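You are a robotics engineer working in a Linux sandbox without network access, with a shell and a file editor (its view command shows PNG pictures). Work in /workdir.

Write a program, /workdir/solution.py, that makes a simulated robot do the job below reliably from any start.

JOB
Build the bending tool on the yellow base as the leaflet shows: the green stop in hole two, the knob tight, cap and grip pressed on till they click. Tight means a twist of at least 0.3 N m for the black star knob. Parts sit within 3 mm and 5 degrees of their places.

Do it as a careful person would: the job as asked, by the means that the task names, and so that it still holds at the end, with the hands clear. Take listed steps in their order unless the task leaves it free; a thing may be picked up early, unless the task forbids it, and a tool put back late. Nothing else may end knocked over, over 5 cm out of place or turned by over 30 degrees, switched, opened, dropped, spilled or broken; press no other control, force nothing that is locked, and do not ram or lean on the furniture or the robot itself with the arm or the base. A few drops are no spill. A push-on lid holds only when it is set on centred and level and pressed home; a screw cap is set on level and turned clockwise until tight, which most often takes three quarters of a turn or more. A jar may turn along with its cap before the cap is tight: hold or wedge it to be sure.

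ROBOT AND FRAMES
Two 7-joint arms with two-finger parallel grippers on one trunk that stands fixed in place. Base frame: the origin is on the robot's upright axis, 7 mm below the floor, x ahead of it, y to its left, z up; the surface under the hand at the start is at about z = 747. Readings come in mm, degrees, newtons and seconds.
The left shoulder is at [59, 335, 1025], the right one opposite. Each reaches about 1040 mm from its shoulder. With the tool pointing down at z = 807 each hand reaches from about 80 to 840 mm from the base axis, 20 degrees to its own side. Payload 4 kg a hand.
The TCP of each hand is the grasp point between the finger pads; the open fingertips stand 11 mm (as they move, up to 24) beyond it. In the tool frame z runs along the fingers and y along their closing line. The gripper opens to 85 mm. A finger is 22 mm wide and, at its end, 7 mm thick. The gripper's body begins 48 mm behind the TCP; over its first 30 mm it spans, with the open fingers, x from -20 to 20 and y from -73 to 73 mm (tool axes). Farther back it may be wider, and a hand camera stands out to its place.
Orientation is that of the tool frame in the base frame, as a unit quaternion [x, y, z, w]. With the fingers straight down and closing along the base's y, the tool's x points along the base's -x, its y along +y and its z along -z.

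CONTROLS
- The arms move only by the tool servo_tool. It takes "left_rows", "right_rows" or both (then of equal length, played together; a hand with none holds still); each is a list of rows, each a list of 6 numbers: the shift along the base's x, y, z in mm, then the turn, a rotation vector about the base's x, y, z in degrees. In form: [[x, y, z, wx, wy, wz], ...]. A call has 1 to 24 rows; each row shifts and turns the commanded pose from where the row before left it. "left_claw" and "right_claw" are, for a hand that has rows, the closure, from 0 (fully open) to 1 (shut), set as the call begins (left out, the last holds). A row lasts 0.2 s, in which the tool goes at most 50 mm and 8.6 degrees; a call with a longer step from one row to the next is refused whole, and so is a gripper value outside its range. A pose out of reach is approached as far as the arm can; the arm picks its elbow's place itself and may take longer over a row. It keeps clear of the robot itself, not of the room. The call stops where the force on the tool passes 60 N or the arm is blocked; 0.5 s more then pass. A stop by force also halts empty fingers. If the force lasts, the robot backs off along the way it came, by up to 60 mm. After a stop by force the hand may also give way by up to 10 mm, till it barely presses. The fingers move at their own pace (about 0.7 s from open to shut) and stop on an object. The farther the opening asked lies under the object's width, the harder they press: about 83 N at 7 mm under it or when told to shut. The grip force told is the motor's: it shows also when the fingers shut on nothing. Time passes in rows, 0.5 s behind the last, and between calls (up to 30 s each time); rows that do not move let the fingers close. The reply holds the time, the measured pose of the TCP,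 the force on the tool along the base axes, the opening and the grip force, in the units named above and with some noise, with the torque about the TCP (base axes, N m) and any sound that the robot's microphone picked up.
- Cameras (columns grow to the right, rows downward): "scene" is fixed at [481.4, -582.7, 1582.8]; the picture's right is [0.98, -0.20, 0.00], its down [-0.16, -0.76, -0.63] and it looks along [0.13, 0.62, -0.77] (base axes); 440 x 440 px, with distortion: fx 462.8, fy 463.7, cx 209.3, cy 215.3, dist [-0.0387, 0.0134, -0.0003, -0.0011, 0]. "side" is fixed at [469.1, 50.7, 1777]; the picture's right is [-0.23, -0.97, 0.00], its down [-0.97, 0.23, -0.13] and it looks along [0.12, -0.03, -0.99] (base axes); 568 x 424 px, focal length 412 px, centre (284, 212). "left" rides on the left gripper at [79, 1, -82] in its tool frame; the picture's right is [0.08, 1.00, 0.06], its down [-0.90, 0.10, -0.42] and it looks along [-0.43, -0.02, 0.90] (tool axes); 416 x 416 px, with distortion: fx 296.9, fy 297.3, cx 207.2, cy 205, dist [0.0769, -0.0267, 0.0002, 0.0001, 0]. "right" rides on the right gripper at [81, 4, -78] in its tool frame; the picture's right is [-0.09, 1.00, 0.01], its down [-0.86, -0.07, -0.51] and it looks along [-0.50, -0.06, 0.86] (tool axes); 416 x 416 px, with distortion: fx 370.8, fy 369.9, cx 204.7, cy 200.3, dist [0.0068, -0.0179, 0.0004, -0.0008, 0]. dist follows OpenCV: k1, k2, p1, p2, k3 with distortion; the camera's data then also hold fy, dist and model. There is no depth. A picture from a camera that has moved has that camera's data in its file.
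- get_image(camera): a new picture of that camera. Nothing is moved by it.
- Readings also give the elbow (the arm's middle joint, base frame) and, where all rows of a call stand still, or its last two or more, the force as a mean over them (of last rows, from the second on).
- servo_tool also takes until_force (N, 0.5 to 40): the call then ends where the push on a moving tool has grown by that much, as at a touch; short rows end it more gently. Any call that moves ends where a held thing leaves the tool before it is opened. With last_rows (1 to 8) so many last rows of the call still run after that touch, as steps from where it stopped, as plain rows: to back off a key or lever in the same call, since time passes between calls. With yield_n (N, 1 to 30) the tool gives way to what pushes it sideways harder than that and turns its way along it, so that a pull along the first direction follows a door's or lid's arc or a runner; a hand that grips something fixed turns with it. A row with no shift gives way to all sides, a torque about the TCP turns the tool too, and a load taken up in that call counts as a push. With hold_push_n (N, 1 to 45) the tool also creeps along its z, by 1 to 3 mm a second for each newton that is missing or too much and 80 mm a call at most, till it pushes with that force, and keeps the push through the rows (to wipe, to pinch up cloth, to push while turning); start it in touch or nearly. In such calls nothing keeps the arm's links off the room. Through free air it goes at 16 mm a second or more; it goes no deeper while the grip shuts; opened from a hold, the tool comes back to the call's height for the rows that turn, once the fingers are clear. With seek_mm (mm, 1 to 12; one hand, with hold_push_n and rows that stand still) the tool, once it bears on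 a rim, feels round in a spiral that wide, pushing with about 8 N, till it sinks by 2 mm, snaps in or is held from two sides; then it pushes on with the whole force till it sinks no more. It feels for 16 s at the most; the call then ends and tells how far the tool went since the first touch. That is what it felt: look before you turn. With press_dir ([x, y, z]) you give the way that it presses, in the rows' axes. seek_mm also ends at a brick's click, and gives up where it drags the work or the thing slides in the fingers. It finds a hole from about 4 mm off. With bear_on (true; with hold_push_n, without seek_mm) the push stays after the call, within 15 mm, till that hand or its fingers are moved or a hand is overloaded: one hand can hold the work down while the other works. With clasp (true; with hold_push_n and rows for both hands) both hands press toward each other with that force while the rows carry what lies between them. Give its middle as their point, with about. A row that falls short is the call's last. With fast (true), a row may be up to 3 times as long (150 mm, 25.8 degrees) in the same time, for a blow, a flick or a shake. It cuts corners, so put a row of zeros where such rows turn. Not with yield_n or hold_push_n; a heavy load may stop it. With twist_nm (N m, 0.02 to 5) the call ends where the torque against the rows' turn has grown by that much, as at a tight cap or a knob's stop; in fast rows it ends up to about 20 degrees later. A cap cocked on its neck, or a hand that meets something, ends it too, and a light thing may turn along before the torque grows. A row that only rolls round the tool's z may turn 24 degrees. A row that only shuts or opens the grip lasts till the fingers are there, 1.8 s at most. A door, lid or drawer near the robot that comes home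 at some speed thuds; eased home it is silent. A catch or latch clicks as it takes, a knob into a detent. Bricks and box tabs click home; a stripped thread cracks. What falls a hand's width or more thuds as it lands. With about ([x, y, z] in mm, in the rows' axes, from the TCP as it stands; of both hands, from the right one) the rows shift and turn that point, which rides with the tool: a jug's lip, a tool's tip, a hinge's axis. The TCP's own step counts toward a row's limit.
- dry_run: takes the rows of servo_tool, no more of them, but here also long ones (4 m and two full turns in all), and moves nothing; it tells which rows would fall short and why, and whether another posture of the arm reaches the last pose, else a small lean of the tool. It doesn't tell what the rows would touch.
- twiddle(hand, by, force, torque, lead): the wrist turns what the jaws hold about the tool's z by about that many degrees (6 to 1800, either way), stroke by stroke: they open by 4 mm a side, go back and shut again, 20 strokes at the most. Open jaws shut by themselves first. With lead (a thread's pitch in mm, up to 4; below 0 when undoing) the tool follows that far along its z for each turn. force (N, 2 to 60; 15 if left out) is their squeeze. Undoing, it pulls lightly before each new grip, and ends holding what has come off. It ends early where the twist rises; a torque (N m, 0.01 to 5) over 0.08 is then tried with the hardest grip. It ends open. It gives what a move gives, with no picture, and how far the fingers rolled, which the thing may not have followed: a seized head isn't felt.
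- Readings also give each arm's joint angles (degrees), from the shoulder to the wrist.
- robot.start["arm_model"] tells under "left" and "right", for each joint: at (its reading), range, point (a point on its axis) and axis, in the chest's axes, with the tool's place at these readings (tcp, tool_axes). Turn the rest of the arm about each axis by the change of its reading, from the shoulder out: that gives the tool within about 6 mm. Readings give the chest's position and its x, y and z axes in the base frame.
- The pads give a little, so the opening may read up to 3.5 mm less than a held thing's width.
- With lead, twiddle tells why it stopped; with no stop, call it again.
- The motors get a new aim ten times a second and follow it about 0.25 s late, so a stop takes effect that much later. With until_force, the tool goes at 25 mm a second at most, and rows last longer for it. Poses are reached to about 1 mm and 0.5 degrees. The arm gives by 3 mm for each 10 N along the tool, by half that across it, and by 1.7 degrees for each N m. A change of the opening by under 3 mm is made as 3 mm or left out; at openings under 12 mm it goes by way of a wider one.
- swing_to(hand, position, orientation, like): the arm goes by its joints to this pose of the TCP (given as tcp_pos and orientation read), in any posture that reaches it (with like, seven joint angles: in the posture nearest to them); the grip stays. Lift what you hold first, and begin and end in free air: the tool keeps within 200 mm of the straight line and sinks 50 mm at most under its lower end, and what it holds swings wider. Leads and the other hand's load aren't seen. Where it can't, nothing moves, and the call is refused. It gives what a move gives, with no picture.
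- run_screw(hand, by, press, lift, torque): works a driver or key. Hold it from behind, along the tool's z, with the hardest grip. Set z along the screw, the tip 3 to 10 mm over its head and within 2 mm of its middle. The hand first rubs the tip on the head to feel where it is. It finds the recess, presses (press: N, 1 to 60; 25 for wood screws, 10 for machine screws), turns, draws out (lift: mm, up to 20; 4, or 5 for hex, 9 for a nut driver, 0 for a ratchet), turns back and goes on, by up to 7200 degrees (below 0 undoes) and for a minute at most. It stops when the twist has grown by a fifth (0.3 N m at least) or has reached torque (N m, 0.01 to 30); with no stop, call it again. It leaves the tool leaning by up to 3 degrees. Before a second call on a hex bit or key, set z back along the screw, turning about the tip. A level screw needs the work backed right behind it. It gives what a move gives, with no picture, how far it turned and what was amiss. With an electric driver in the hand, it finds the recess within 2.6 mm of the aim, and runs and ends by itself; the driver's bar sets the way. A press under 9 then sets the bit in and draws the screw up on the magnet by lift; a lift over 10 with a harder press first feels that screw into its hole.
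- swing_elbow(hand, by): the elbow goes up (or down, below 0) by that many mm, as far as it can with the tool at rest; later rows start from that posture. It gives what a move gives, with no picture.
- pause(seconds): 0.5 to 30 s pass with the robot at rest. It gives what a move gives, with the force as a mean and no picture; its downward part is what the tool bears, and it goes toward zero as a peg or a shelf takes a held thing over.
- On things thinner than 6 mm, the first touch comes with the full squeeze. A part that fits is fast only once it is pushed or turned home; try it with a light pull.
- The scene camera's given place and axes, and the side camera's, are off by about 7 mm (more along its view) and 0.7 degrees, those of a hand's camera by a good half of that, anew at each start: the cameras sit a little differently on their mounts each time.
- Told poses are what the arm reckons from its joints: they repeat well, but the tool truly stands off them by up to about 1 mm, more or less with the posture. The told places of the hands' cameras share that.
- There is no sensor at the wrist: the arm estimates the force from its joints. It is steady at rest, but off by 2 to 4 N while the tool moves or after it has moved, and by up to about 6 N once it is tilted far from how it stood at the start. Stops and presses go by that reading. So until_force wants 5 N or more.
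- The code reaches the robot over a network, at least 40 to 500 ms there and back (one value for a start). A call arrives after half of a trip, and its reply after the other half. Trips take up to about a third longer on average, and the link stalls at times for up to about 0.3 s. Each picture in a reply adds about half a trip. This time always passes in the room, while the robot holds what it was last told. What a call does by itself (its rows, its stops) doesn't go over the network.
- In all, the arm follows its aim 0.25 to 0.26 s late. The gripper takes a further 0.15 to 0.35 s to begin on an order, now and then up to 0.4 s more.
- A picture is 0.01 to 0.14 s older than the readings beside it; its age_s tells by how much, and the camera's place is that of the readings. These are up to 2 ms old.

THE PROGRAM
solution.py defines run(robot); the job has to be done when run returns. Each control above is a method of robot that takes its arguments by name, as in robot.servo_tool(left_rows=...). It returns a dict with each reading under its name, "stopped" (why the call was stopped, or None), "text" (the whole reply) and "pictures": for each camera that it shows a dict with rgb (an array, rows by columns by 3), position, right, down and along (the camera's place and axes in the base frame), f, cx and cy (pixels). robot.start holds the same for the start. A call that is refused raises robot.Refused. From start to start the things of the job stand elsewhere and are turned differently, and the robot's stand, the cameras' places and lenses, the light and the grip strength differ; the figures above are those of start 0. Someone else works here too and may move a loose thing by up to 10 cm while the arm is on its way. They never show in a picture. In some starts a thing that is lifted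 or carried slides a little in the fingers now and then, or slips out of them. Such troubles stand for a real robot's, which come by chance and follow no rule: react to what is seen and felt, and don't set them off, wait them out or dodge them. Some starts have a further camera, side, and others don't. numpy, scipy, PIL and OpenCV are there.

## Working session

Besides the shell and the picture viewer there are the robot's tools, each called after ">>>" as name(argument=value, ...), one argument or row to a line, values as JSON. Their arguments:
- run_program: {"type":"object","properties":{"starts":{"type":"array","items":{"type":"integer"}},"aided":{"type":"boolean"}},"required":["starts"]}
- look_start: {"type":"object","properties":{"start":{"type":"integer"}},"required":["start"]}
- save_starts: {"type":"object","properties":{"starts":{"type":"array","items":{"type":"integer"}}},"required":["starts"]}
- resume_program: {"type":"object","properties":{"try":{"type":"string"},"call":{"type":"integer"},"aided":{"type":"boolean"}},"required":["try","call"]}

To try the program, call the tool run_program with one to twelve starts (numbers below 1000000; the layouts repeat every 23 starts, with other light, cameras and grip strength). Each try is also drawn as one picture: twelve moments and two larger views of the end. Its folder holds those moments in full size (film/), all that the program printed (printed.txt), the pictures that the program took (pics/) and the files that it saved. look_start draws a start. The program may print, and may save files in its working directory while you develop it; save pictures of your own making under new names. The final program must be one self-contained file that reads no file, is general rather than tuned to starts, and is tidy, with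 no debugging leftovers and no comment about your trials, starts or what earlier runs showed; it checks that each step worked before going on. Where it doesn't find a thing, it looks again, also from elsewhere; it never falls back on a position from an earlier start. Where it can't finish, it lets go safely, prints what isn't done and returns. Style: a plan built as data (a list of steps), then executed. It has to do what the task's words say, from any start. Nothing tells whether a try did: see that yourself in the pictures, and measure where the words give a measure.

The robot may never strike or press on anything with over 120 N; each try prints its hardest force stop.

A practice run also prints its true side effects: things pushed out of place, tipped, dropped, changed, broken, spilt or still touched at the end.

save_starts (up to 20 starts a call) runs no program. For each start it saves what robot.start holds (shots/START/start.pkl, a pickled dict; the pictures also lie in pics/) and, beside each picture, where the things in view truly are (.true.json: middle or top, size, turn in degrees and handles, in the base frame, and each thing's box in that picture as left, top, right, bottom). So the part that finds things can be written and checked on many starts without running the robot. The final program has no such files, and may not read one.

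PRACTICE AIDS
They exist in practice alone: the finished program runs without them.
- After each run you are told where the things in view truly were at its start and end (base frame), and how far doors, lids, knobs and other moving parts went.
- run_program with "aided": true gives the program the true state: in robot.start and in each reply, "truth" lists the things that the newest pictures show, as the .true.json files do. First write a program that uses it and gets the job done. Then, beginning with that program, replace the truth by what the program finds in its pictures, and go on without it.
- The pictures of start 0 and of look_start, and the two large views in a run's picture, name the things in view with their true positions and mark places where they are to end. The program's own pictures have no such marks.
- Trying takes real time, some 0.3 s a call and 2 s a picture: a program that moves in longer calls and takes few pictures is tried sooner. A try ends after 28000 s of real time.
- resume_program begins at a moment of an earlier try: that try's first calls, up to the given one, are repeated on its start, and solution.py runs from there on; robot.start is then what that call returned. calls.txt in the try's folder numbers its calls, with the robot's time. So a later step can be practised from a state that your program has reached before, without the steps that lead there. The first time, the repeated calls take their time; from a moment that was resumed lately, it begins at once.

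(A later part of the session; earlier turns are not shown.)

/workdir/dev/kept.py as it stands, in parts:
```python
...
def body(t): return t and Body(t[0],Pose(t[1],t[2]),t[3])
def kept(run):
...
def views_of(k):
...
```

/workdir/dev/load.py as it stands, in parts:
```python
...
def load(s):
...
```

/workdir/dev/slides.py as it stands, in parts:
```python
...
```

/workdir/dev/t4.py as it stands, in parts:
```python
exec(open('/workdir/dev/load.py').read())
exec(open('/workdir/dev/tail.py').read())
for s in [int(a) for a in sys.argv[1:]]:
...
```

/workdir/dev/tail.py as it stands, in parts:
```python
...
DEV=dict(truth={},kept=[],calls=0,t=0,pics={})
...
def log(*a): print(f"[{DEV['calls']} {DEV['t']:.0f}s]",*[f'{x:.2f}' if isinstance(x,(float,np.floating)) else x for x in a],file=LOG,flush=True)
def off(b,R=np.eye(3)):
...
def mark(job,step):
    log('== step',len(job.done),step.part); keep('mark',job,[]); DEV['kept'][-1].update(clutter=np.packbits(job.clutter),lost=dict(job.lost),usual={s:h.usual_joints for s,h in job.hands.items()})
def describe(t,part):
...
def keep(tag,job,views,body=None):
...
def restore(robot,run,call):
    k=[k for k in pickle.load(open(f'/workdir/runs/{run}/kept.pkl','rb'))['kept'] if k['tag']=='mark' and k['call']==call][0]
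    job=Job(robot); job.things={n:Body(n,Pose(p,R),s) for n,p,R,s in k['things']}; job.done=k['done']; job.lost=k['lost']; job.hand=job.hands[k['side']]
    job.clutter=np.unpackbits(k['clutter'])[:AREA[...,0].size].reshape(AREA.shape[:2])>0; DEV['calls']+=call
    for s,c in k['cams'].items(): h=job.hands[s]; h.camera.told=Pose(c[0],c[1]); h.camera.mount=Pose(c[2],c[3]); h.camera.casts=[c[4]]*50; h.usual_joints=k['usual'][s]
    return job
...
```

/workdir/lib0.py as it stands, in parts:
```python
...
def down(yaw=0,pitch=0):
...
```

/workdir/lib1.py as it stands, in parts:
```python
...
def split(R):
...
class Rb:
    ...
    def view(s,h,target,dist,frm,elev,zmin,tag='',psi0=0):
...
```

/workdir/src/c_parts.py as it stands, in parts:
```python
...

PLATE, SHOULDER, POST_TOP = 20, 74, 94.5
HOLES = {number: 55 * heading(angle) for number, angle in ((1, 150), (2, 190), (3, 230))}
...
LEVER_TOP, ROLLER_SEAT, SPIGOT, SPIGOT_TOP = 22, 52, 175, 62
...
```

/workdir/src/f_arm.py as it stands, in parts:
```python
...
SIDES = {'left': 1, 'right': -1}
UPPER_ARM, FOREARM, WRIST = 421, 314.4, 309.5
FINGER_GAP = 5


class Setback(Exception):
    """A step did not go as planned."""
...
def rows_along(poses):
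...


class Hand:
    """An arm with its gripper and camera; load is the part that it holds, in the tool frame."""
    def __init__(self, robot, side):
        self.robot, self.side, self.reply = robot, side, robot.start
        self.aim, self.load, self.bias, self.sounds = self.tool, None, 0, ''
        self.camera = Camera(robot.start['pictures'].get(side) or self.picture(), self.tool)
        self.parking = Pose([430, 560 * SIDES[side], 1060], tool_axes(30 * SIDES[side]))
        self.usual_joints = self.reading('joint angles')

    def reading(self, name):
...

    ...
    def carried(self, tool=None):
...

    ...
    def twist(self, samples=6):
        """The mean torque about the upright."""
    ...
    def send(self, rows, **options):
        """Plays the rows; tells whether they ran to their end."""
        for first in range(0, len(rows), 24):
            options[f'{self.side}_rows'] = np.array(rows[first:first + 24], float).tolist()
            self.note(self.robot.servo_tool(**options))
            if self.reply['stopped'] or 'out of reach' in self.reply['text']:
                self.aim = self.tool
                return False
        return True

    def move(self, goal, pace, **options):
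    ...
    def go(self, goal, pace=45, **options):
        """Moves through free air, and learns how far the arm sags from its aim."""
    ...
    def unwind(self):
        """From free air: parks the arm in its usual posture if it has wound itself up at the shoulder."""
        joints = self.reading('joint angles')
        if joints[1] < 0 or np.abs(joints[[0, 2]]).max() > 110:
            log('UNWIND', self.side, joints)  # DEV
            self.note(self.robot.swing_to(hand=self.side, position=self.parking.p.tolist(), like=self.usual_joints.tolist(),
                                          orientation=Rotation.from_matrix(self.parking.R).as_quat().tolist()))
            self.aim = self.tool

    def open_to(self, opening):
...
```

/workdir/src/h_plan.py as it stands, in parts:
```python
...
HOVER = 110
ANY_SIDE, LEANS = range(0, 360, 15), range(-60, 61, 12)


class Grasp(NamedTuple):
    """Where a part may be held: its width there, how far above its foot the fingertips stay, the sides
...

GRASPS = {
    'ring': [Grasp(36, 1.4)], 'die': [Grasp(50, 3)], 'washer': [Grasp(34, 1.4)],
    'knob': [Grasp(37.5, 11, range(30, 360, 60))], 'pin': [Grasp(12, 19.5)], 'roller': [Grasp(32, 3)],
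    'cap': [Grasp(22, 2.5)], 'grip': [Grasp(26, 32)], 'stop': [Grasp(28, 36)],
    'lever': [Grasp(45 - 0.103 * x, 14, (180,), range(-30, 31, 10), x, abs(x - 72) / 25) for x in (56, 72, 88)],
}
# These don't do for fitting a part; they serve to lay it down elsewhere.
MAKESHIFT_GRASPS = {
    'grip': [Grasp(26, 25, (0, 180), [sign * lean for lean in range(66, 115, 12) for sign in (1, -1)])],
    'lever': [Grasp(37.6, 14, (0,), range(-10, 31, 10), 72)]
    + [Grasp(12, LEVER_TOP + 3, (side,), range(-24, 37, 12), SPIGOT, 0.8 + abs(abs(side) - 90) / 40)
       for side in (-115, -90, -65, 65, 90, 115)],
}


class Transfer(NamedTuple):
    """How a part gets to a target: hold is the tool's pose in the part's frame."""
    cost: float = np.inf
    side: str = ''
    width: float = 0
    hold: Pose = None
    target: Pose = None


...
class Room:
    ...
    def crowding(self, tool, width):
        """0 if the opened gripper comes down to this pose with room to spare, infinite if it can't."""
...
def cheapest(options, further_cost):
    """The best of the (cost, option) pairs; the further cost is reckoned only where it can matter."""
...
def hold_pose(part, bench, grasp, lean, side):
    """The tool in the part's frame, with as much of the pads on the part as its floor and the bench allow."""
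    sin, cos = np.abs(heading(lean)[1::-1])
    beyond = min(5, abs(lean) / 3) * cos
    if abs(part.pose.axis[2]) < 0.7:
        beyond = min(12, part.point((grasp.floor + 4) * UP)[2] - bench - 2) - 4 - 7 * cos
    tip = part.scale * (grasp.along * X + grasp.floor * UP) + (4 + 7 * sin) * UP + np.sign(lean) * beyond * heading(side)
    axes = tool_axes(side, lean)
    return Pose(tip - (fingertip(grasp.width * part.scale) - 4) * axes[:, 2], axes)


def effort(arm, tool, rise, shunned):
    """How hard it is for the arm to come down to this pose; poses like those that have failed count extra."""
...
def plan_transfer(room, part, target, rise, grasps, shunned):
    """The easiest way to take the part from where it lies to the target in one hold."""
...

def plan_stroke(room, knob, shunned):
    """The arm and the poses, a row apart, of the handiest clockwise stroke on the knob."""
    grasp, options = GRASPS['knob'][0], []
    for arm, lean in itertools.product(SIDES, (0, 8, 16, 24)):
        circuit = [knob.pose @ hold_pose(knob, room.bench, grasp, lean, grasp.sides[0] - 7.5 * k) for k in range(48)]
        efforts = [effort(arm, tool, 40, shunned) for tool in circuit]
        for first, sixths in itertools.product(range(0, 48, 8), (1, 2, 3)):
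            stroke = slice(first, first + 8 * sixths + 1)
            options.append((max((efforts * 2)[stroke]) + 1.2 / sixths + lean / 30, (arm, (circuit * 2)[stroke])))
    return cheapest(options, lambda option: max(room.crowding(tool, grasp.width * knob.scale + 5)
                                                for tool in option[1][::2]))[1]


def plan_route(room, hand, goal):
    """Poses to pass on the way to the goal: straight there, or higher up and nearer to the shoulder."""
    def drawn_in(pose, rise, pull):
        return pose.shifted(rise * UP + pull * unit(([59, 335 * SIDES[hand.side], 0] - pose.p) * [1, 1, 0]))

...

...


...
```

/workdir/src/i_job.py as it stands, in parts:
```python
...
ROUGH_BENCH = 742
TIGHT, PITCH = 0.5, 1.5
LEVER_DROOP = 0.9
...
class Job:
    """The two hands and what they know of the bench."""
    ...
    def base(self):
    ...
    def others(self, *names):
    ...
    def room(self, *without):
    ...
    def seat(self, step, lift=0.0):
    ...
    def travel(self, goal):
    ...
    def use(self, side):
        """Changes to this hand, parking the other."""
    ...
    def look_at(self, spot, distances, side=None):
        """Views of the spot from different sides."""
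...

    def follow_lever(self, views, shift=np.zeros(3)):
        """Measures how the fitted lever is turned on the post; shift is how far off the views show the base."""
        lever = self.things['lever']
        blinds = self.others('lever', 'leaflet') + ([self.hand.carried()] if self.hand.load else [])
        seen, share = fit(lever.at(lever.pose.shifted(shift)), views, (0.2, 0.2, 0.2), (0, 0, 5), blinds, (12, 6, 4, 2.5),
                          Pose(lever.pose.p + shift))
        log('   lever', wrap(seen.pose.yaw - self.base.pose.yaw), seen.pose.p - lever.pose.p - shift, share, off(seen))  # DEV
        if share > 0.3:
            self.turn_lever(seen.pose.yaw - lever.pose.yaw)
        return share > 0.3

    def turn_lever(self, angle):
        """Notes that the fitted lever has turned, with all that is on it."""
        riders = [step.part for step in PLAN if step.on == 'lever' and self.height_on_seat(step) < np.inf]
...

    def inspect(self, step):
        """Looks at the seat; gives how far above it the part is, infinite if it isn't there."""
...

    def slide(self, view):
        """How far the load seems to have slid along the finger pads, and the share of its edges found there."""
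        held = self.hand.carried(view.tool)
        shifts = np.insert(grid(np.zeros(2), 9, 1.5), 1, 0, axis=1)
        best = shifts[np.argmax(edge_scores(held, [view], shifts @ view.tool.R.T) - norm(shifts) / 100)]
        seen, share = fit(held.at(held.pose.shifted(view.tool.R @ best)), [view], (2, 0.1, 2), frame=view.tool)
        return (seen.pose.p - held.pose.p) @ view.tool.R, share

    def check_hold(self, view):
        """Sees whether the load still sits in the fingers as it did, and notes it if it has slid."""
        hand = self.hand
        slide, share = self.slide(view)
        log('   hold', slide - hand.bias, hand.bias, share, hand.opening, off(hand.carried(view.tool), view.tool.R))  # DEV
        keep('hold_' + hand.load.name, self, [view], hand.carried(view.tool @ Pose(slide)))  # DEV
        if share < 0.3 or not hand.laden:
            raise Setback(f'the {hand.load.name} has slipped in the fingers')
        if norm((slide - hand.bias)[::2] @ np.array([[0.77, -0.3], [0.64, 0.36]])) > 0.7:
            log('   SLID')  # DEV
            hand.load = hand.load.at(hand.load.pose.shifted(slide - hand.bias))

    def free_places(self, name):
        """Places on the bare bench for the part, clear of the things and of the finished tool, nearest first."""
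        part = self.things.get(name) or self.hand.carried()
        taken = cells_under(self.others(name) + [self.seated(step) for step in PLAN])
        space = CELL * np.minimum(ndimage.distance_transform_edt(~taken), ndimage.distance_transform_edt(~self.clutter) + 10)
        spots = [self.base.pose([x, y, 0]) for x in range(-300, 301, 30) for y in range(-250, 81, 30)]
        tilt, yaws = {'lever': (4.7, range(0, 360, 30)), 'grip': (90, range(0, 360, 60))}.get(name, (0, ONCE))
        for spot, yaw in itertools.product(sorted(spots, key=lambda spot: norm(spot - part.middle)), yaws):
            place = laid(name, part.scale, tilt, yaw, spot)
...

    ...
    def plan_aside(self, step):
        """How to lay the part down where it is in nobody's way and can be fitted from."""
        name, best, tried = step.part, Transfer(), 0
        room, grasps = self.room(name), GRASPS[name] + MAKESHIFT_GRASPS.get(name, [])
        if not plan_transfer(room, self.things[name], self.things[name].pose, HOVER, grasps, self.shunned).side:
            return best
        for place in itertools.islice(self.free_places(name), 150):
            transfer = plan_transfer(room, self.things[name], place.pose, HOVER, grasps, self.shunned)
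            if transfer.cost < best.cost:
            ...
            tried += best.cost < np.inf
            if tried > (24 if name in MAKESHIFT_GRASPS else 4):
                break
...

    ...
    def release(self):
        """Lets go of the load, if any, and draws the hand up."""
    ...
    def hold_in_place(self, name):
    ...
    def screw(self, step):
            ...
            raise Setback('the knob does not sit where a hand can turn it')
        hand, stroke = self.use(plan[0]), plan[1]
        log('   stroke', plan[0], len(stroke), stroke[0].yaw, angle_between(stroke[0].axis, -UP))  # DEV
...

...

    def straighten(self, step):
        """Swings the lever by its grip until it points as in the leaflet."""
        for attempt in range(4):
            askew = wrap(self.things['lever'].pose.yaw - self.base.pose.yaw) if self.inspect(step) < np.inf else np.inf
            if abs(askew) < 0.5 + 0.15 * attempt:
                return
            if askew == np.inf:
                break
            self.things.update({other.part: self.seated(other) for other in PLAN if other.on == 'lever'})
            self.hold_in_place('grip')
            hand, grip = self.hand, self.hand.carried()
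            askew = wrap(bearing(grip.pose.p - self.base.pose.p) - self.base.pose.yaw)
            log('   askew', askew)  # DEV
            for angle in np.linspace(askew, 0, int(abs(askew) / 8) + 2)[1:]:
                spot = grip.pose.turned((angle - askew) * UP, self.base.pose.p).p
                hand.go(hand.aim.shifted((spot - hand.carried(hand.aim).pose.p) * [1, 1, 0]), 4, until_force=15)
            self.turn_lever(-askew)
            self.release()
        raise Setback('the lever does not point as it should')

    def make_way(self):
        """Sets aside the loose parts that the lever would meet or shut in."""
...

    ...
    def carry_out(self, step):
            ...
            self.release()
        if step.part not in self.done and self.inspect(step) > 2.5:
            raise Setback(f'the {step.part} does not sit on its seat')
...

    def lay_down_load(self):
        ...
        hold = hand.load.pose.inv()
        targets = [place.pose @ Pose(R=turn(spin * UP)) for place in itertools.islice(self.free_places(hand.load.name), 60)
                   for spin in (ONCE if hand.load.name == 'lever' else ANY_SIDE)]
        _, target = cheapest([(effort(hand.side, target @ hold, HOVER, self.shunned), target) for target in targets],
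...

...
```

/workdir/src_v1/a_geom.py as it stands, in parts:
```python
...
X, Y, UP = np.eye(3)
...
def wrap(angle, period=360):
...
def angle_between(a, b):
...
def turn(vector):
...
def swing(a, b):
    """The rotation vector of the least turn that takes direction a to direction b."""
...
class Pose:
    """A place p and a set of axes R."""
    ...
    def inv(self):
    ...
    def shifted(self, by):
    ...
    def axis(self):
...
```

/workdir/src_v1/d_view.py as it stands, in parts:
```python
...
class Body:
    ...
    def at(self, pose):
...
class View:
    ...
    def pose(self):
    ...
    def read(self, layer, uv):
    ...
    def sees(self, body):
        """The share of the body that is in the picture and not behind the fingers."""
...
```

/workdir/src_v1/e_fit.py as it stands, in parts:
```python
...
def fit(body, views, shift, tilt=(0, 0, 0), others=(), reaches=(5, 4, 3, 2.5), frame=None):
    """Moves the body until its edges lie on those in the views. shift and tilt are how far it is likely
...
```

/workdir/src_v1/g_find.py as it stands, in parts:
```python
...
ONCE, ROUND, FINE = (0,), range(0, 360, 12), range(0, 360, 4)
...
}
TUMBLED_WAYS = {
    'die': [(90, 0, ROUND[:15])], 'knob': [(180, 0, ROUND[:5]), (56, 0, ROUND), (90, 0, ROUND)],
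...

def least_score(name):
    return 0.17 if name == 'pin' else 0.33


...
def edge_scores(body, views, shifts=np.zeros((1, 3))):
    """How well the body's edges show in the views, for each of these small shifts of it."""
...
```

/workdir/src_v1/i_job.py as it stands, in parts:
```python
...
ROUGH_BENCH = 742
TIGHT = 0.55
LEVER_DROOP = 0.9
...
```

View /workdir/pics/m.png

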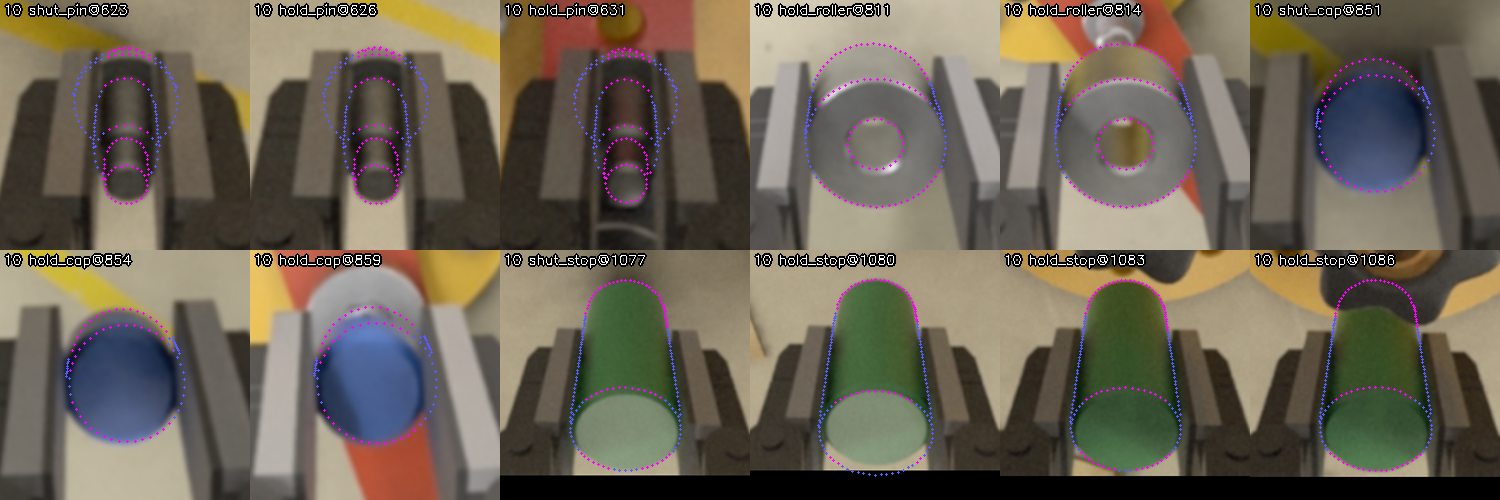

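```bash
cd /workdir && cat > dev/ed.py <<'E'
def sub(f,a,b,n=1):
    f='/workdir/'+f; s=open(f).read(); assert s.count(a)>=1,(f,a); open(f,'w').write(s.replace(a,b) if n==0 else s.replace(a,b,n))
def cut(f,a,b,new):
    """replace from the start of a up to the start of b"""
    f='/workdir/'+f; s=open(f).read(); i=s.index(a); j=s.index(b,i+1) if b else len(s); open(f,'w').write(s[:i]+new+s[j:])
E
python - <<'E'
exec(open('/workdir/dev/ed.py').read())
f='src/f_arm.py'
sub(f,"        self.usual_joints = self.reading('joint angles')\n","")
sub(f,"FINGER_GAP = 5\n","PARKED_JOINTS = [-50, 20, -28, 85, 10, 78, 0]\nFINGER_GAP = 5\n")
sub(f,"if joints[1] < 0 or np.abs(joints[[0, 2]]).max() > 110:","if joints[1] < 0 or np.abs(joints - PARKED_JOINTS).max() > 45:")
sub(f,"like=self.usual_joints.tolist()","like=PARKED_JOINTS")
sub(f,"            self.aim = self.tool\n\n    def open_to","            self.aim = self.tool\n        log('   parked', self.side, self.reading('joint angles'))  # DEV\n\n    def open_to")
sub('dev/tail.py',",usual={s:h.usual_joints for s,h in job.hands.items()}","")
sub('dev/tail.py',"; h.usual_joints=k['usual'][s]","")
f='src/h_plan.py'
cut(f,"def plan_stroke(","def plan_route(",'''def helix(tool, centre, angle):
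    """Poses, a row apart, that follow the knob along its thread by this angle, clockwise if positive."""
    return [tool.turned(-part * UP, centre).shifted(-PITCH * part / 360 * UP)
            for part in np.linspace(0, angle, int(abs(angle) / 7.6) + 2)]


def plan_stroke(room, knob, shunned):
    """The arm, the first pose and the angle of the handiest stroke on the knob."""
    grasp, options = GRASPS['knob'][0], []
    for arm, lean, side, angle in itertools.product(SIDES, (0, 8, 16, 24), grasp.sides, (60, 120, 180)):
        start = knob.pose @ hold_pose(knob, room.bench, grasp, lean, side)
        hardest = max(effort(arm, tool, 40, shunned) for tool in helix(start, knob.pose.p, angle)[::2])
        options.append((hardest + 72 / angle + lean / 30, (arm, start, angle)))
    return cheapest(options, lambda option: max(room.crowding(tool, grasp.width * knob.scale + 5)
                                                for tool in helix(option[1], knob.pose.p, option[2])[::2]))[1]


''')
sub('src/c_parts.py',"PLATE, SHOULDER, POST_TOP = 20, 74, 94.5","PLATE, SHOULDER, POST_TOP, PITCH = 20, 74, 94.5, 1.5")
f='src/i_job.py'
sub(f,"TIGHT, PITCH = 0.5, 1.5","TIGHT = 0.55")
cut(f,"        hand, stroke = self.use(plan[0]), plan[1]","    def straighten(",'''        hand, (start, stroke), centre = self.use(plan[0]), plan[1:], self.things['knob'].pose.p
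        log('   stroke', plan[0], stroke, start.yaw, angle_between(start.axis, -UP))  # DEV
        width = GRASPS['knob'][0].width * self.base.scale
        self.travel(start.shifted(40 * UP))
        idle = hand.twist(12)
        for turned in range(0, 9 * 360, stroke):
            hand.open_to(width + 5 + 2 * FINGER_GAP)
            if turned:
                hand.send(rows_along(helix(hand.tool, centre, -stroke)))
                hand.aim = hand.tool
            hand.go(start.shifted(-min(PITCH * turned / 360, travel) * UP), 4, until_force=10)
            hand.open_to(0)
            log('   shut', hand.tool.p - start.p, hand.opening, hand.reading('ft_force'))  # DEV
            if abs(hand.opening - width - 1) > 5:
                raise Setback('the fingers did not close on the knob')
            if self.tighten(centre, stroke, idle):
                hand.open_to(width + 5)
                return self.release()
        raise Setback('the knob did not get tight')

    def tighten(self, centre, stroke, idle):
        """Makes one stroke, little by little once the knob resists; tells whether it has come tight."""
        hand, start, twists = self.hand, self.hand.tool, [0, 0]
        for _ in range(40):
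            left = stroke - (wrap(start.yaw - hand.tool.yaw - 90) + 90)
            if max(twists[-2:]) > 0.2:
                hand.send(rows_along(helix(hand.tool, centre, 4)))
                twists.append(hand.twist() - idle)
                log('   twist', left, twists[-1], hand.tool.p - start.p, hand.opening, hand.reading('ft_force'))  # DEV
            elif left < 2 or hand.send(rows_along(helix(hand.tool, centre, left)), twist_nm=0.45):
                break
            else:
                twists.append(0.45)
            if min(twists[-2:]) > TIGHT:
                return True
        return False

''')
cut(f,"    def straighten(","    def make_way(",'''    def straighten(self, step):
        """Swings the lever by its grip until it points as in the leaflet."""
        for tolerance in (0.5, 0.6, 0.8, 1.0):
            self.follow_lever(self.look_at(self.things['lever'].middle, (300, 270, 270)))
            askew = wrap(self.things['lever'].pose.yaw - self.seat(step).yaw)
            log('askew', askew)  # DEV
            if abs(askew) < tolerance:
                return
            self.hold_in_place('grip')
            hand, grip = self.hand, self.hand.carried()
            for angle in np.linspace(0, -askew, int(abs(askew) / 8) + 2)[1:]:
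                spot = grip.pose.turned(angle * UP, self.base.pose.p).p
                hand.go(hand.aim.shifted((spot - hand.carried(hand.aim).pose.p) * [1, 1, 0]), 4, until_force=15)
            self.turn_lever(-askew)
            self.release()
        raise Setback('the lever does not point as it should')

''')
cut(f,"    def follow_lever(","    def turn_lever(",'''    def follow_lever(self, views, shift=np.zeros(3)):
        """Measures how the fitted lever is turned on the post; shift is how far off the views show the base."""
        lever = self.things['lever']
        blinds = self.others('lever', 'leaflet') + ([self.hand.carried()] if self.hand.load else [])
        for angle in sorted(range(-180, 180, 5), key=abs):
            guess = lever.at(lever.pose.turned(angle * UP, lever.pose.p).shifted(shift))
            seen, share = fit(guess, views, (0.1, 0.1, 0.1), (0, 0, 5), blinds, (12, 6, 4, 2.5), Pose(guess.pose.p))
            if share > 0.45 and max(view.sees(seen) for view in views) > 0.3:
                log('   lever', angle, wrap(seen.pose.yaw - self.base.pose.yaw), seen.pose.p - guess.pose.p, share, off(seen))  # DEV
                return self.turn_lever(seen.pose.yaw - lever.pose.yaw)
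        raise Setback('the lever cannot be made out on its post')

''')
cut(f,"    def slide(self, view):","    def free_places(",'''    def slide(self, view):
        """How far the load seems to have slid along the pads, across the line of sight; the direction of
        that; and the share of the load's edges found there."""
        held = self.hand.carried(view.tool)
        sightline = view.tool @ Pose(15 * UP, turn(swing(UP, 15 * UP - self.hand.camera.mount.p)))
        across, slides = sightline.R[:, 0], np.arange(-9, 9.1, 0.5)
        best = slides[np.argmax(edge_scores(held, [view], slides[:, None] * across) - np.abs(slides) / 50)]
        seen, share = fit(held.at(held.pose.shifted(best * across)), [view], (2, 0.2, 0), reaches=(4, 3, 2.5), frame=sightline)
        return (seen.pose.p - held.pose.p) @ across, across, share

    def check_hold(self, view):
        """Sees whether the load still sits in the fingers as it did; a slide is taken to be up or down."""
        hand = self.hand
        slide, across, share = self.slide(view)
        slide -= hand.bias
        log('   hold', slide, hand.bias, share, hand.opening, off(hand.carried(view.tool), view.tool.R))  # DEV
        keep('hold_' + hand.load.name, self, [view], hand.carried(view.tool.shifted((slide + hand.bias) * across)))  # DEV
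        if share < 0.2 or not hand.laden or abs(slide) > max(1, 9 * abs(across[2])):
            raise Setback(f'the {hand.load.name} has slipped in the fingers')
        if abs(slide) > 1:
            log('   SLID')  # DEV
            hand.load = hand.load.at(hand.load.pose.shifted(slide / across[2] * view.tool.R[2]))

''')
sub(f,"        if step.part not in self.done and self.inspect(step) > 2.5:","        if step.part not in self.done and self.inspect(step) > 2.5:")
E
./build.sh dev/tail.py; cat > dev/t6.py <<'E'
exec(open('/workdir/dev/kept.py').read())
import collections,types
S=collections.defaultdict(list)
for run in sys.argv[1:]:
  for d in sorted(glob.glob(f'/workdir/runs/{run}')):
    for k in kept(d.split('/')[-1]):
        kind,_,name=k['tag'].partition('_')
        if kind in('shut','hold'):
            v=views_of(k)[0]
            if kind=='shut':
                b=body(k['body']); h=Hand.__new__(Hand); h.load=b.at(v.tool.inv()@b.pose); h.camera=v.camera; j=types.SimpleNamespace(hand=h); bias=Job.slide(j,v)[0]
            else:
                s,_,sh=Job.slide(j,v); S[name].append((s-bias,sh))
                if abs(s-bias)>.7 or sh<.3: print(d[-12:],k['call'],name,round(s-bias,2),round(bias,2),round(sh,2))
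for n,l in S.items(): l=np.array(l); print(n,len(l),np.percentile(abs(l[:,0]),[50,90,100]),np.percentile(l[:,1],[0,50]))
E
python dev/t6.py '024*'
```

```text
/024_start10 272 washer -0.78 -0.01 0.36
/024_start10 634 pin -0.75 0.04 0.38
/024_start10 771 pin 0.77 -0.01 0.37
/024_start10 774 pin 0.84 -0.01 0.48
/024_start10 777 pin 0.88 -0.01 0.48
ring 12 [0.15 0.4  0.43] [0.48 0.61]
lever 12 [0.03 0.08 0.11] [0.57 0.66]
die 12 [0.14 0.2  0.2 ] [0.46 0.5 ]
washer 12 [0.11 0.28 0.78] [0.36 0.58]
knob 12 [0.02 0.11 0.12] [0.58 0.64]
pin 16 [0.36 0.81 0.88] [0.37 0.47]
roller 9 [0.1  0.34 0.42] [0.49 0.52]
cap 13 [0.17 0.23 0.38] [0.33 0.61]
grip 11 [0.09 0.12 0.19] [0.47 0.51]
stop 9 [0.05 0.23 0.45] [0.37 0.59]
```

```bash
cd /workdir && python - <<'E'
exec(open('/workdir/dev/ed.py').read())
f='src/h_plan.py'
cut(f,"GRASPS = {","class Transfer",'''GRASPS = {
    'ring': [Grasp(36, 1.4)], 'die': [Grasp(50, 3)], 'washer': [Grasp(34, 1.4)], 'pin': [Grasp(12, 19.5)],
    'roller': [Grasp(32, 3)], 'cap': [Grasp(22, 2.5)], 'grip': [Grasp(26, 32)], 'stop': [Grasp(28, 36)],
    'knob': [Grasp(37.5, 11, range(30, 360, 60)), Grasp(41.7, 11, range(0, 360, 60), cost=1)],
    'lever': [Grasp(45 - 0.103 * x, 14, (180,), range(-30, 31, 10), x, abs(x - 72) / 25) for x in (56, 72, 88)],
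}
# These don't do for fitting a part; they serve to lay it down elsewhere or another way up.
MAKESHIFT_GRASPS = {
    'die': [Grasp(50, 1, (0, 180), ASTRIDE)], 'pin': [Grasp(12, 19.5, (0, 180), ASTRIDE)],
    'roller': [Grasp(32, -1, (0, 180), ASTRIDE)],
    'knob': [Grasp(41.7, 7, (0, 180), ASTRIDE), Grasp(37.5, 4, range(30, 360, 60), FROM_FOOT)],
    'cap': [Grasp(22, -4, (0, 180), ASTRIDE), Grasp(22, -6.5, ANY_SIDE, FROM_FOOT)],
    'grip': [Grasp(26, 25, (0, 180), ASTRIDE), Grasp(26, 20, ANY_SIDE, FROM_FOOT)],
    'stop': [Grasp(28, 28, (0, 180), ASTRIDE), Grasp(28, 28, ANY_SIDE, FROM_FOOT)],
    'lever': [Grasp(37.6, 14, (0,), range(-10, 31, 10), 72)]
    + [Grasp(12, LEVER_TOP + 3, (side,), range(-24, 37, 12), SPIGOT, 0.8 + abs(abs(side) - 90) / 40)
       for side in (-115, -90, -65, 65, 90, 115)],
}


''')
sub(f,"ANY_SIDE, LEANS = range(0, 360, 15), range(-60, 61, 12)\n","ANY_SIDE, LEANS = range(0, 360, 15), range(-60, 61, 12)\nASTRIDE, FROM_FOOT = [*range(66, 115, 12), *range(-114, -65, 12)], (132, -132)\n")
sub(f,"if abs(part.pose.axis[2]) < 0.7:","if abs(part.pose.axis[2]) < 0.8:")
f='src/i_job.py'
sub(f,"abs(slide) > max(1, 9","abs(slide) > max(1.2, 9")
sub(f,"if abs(slide) > 1:","if abs(slide) > 1.2:")
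cut(f,"    def free_places(","        taken = cells",'''    def free_places(self, part, lying):
        """Places on the bare bench for the part, clear of the things and of the finished tool, nearest first."""
        name = part.name
''')
sub(f,"""        tilt, yaws = {'lever': (4.7, range(0, 360, 30)), 'grip': (90, range(0, 360, 60))}.get(name, (0, ONCE))
""","""        tilt, yaws = (0, ONCE)
        if name == 'lever' or (lying and name in LYING):
            tilt, yaws = LYING[name], range(0, 360, 30 if name == 'lever' else 60)
""")
sub(f,"itertools.islice(self.free_places(name), 150)","itertools.islice(self.free_places(part, part.pose.axis[2] < 0.9), 150)")
sub(f,"""        name, best, tried = step.part, Transfer(), 0
        room, grasps = self.room(name), GRASPS[name] + MAKESHIFT_GRASPS.get(name, [])
        if not plan_transfer(room, self.things[name], self.things[name].pose, HOVER""","""        part, best, tried = self.things[step.part], Transfer(), 0
        room, grasps = self.room(part.name), GRASPS[part.name] + MAKESHIFT_GRASPS.get(part.name, [])
        if not plan_transfer(room, part, part.pose, HOVER""")
sub(f,"plan_transfer(room, self.things[name], place.pose","plan_transfer(room, part, place.pose")
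sub(f,"if tried > (24 if name in MAKESHIFT_GRASPS else 4):","if tried > (4 if place.pose.axis[2] > 0.999 else 24):")
sub(f,"""        targets = [place.pose @ Pose(R=turn(spin * UP)) for place in itertools.islice(self.free_places(hand.load.name), 60)
""","""        places = self.free_places(hand.carried(), angle_between(hold.axis, -UP) > 40)
        targets = [place.pose @ Pose(R=turn(spin * UP)) for place in itertools.islice(places, 60)
""")
f='src/g_find.py'
cut(f,"TUMBLED_WAYS = {","def least_score",'''LYING = {'lever': 4.7, 'die': 90, 'knob': 90, 'pin': 103.5, 'roller': 90, 'cap': 90, 'grip': 90, 'stop': 90}
TUMBLED_WAYS = {
    'die': [(90, 0, ROUND[:15])], 'knob': [(180, 0, ROUND[:5]), (59, 0, ROUND), (90, 0, ROUND)],
    'pin': [(103.5, 0, ROUND)], 'roller': [(90, 0, ROUND[:15])], 'cap': [(90, 0, ROUND[:15])],
    'grip': [(0, 0, ONCE)], 'stop': [(90, 0, ROUND), (180, 0, ONCE)],
}


''')
E
./build.sh dev/tail.py; cat > sm <<'E'
#!/bin/sh
# sm RUNPREFIX: the notable lines of each start's log
for d in /workdir/runs/$1_*; do r=$(basename $d); echo "## $r $(grep cpu $d/log.txt)"; /workdir/lg $r 0 9999 | grep -E "SETB|!! (st|re|heard t|heard c)|UNWIND|SLID|poke (1|6|15) |aside|found|askew|Error|File|press\+" | cut -c1-${W:-120}; done
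E
chmod +x sm
```

```text
(no output)
```

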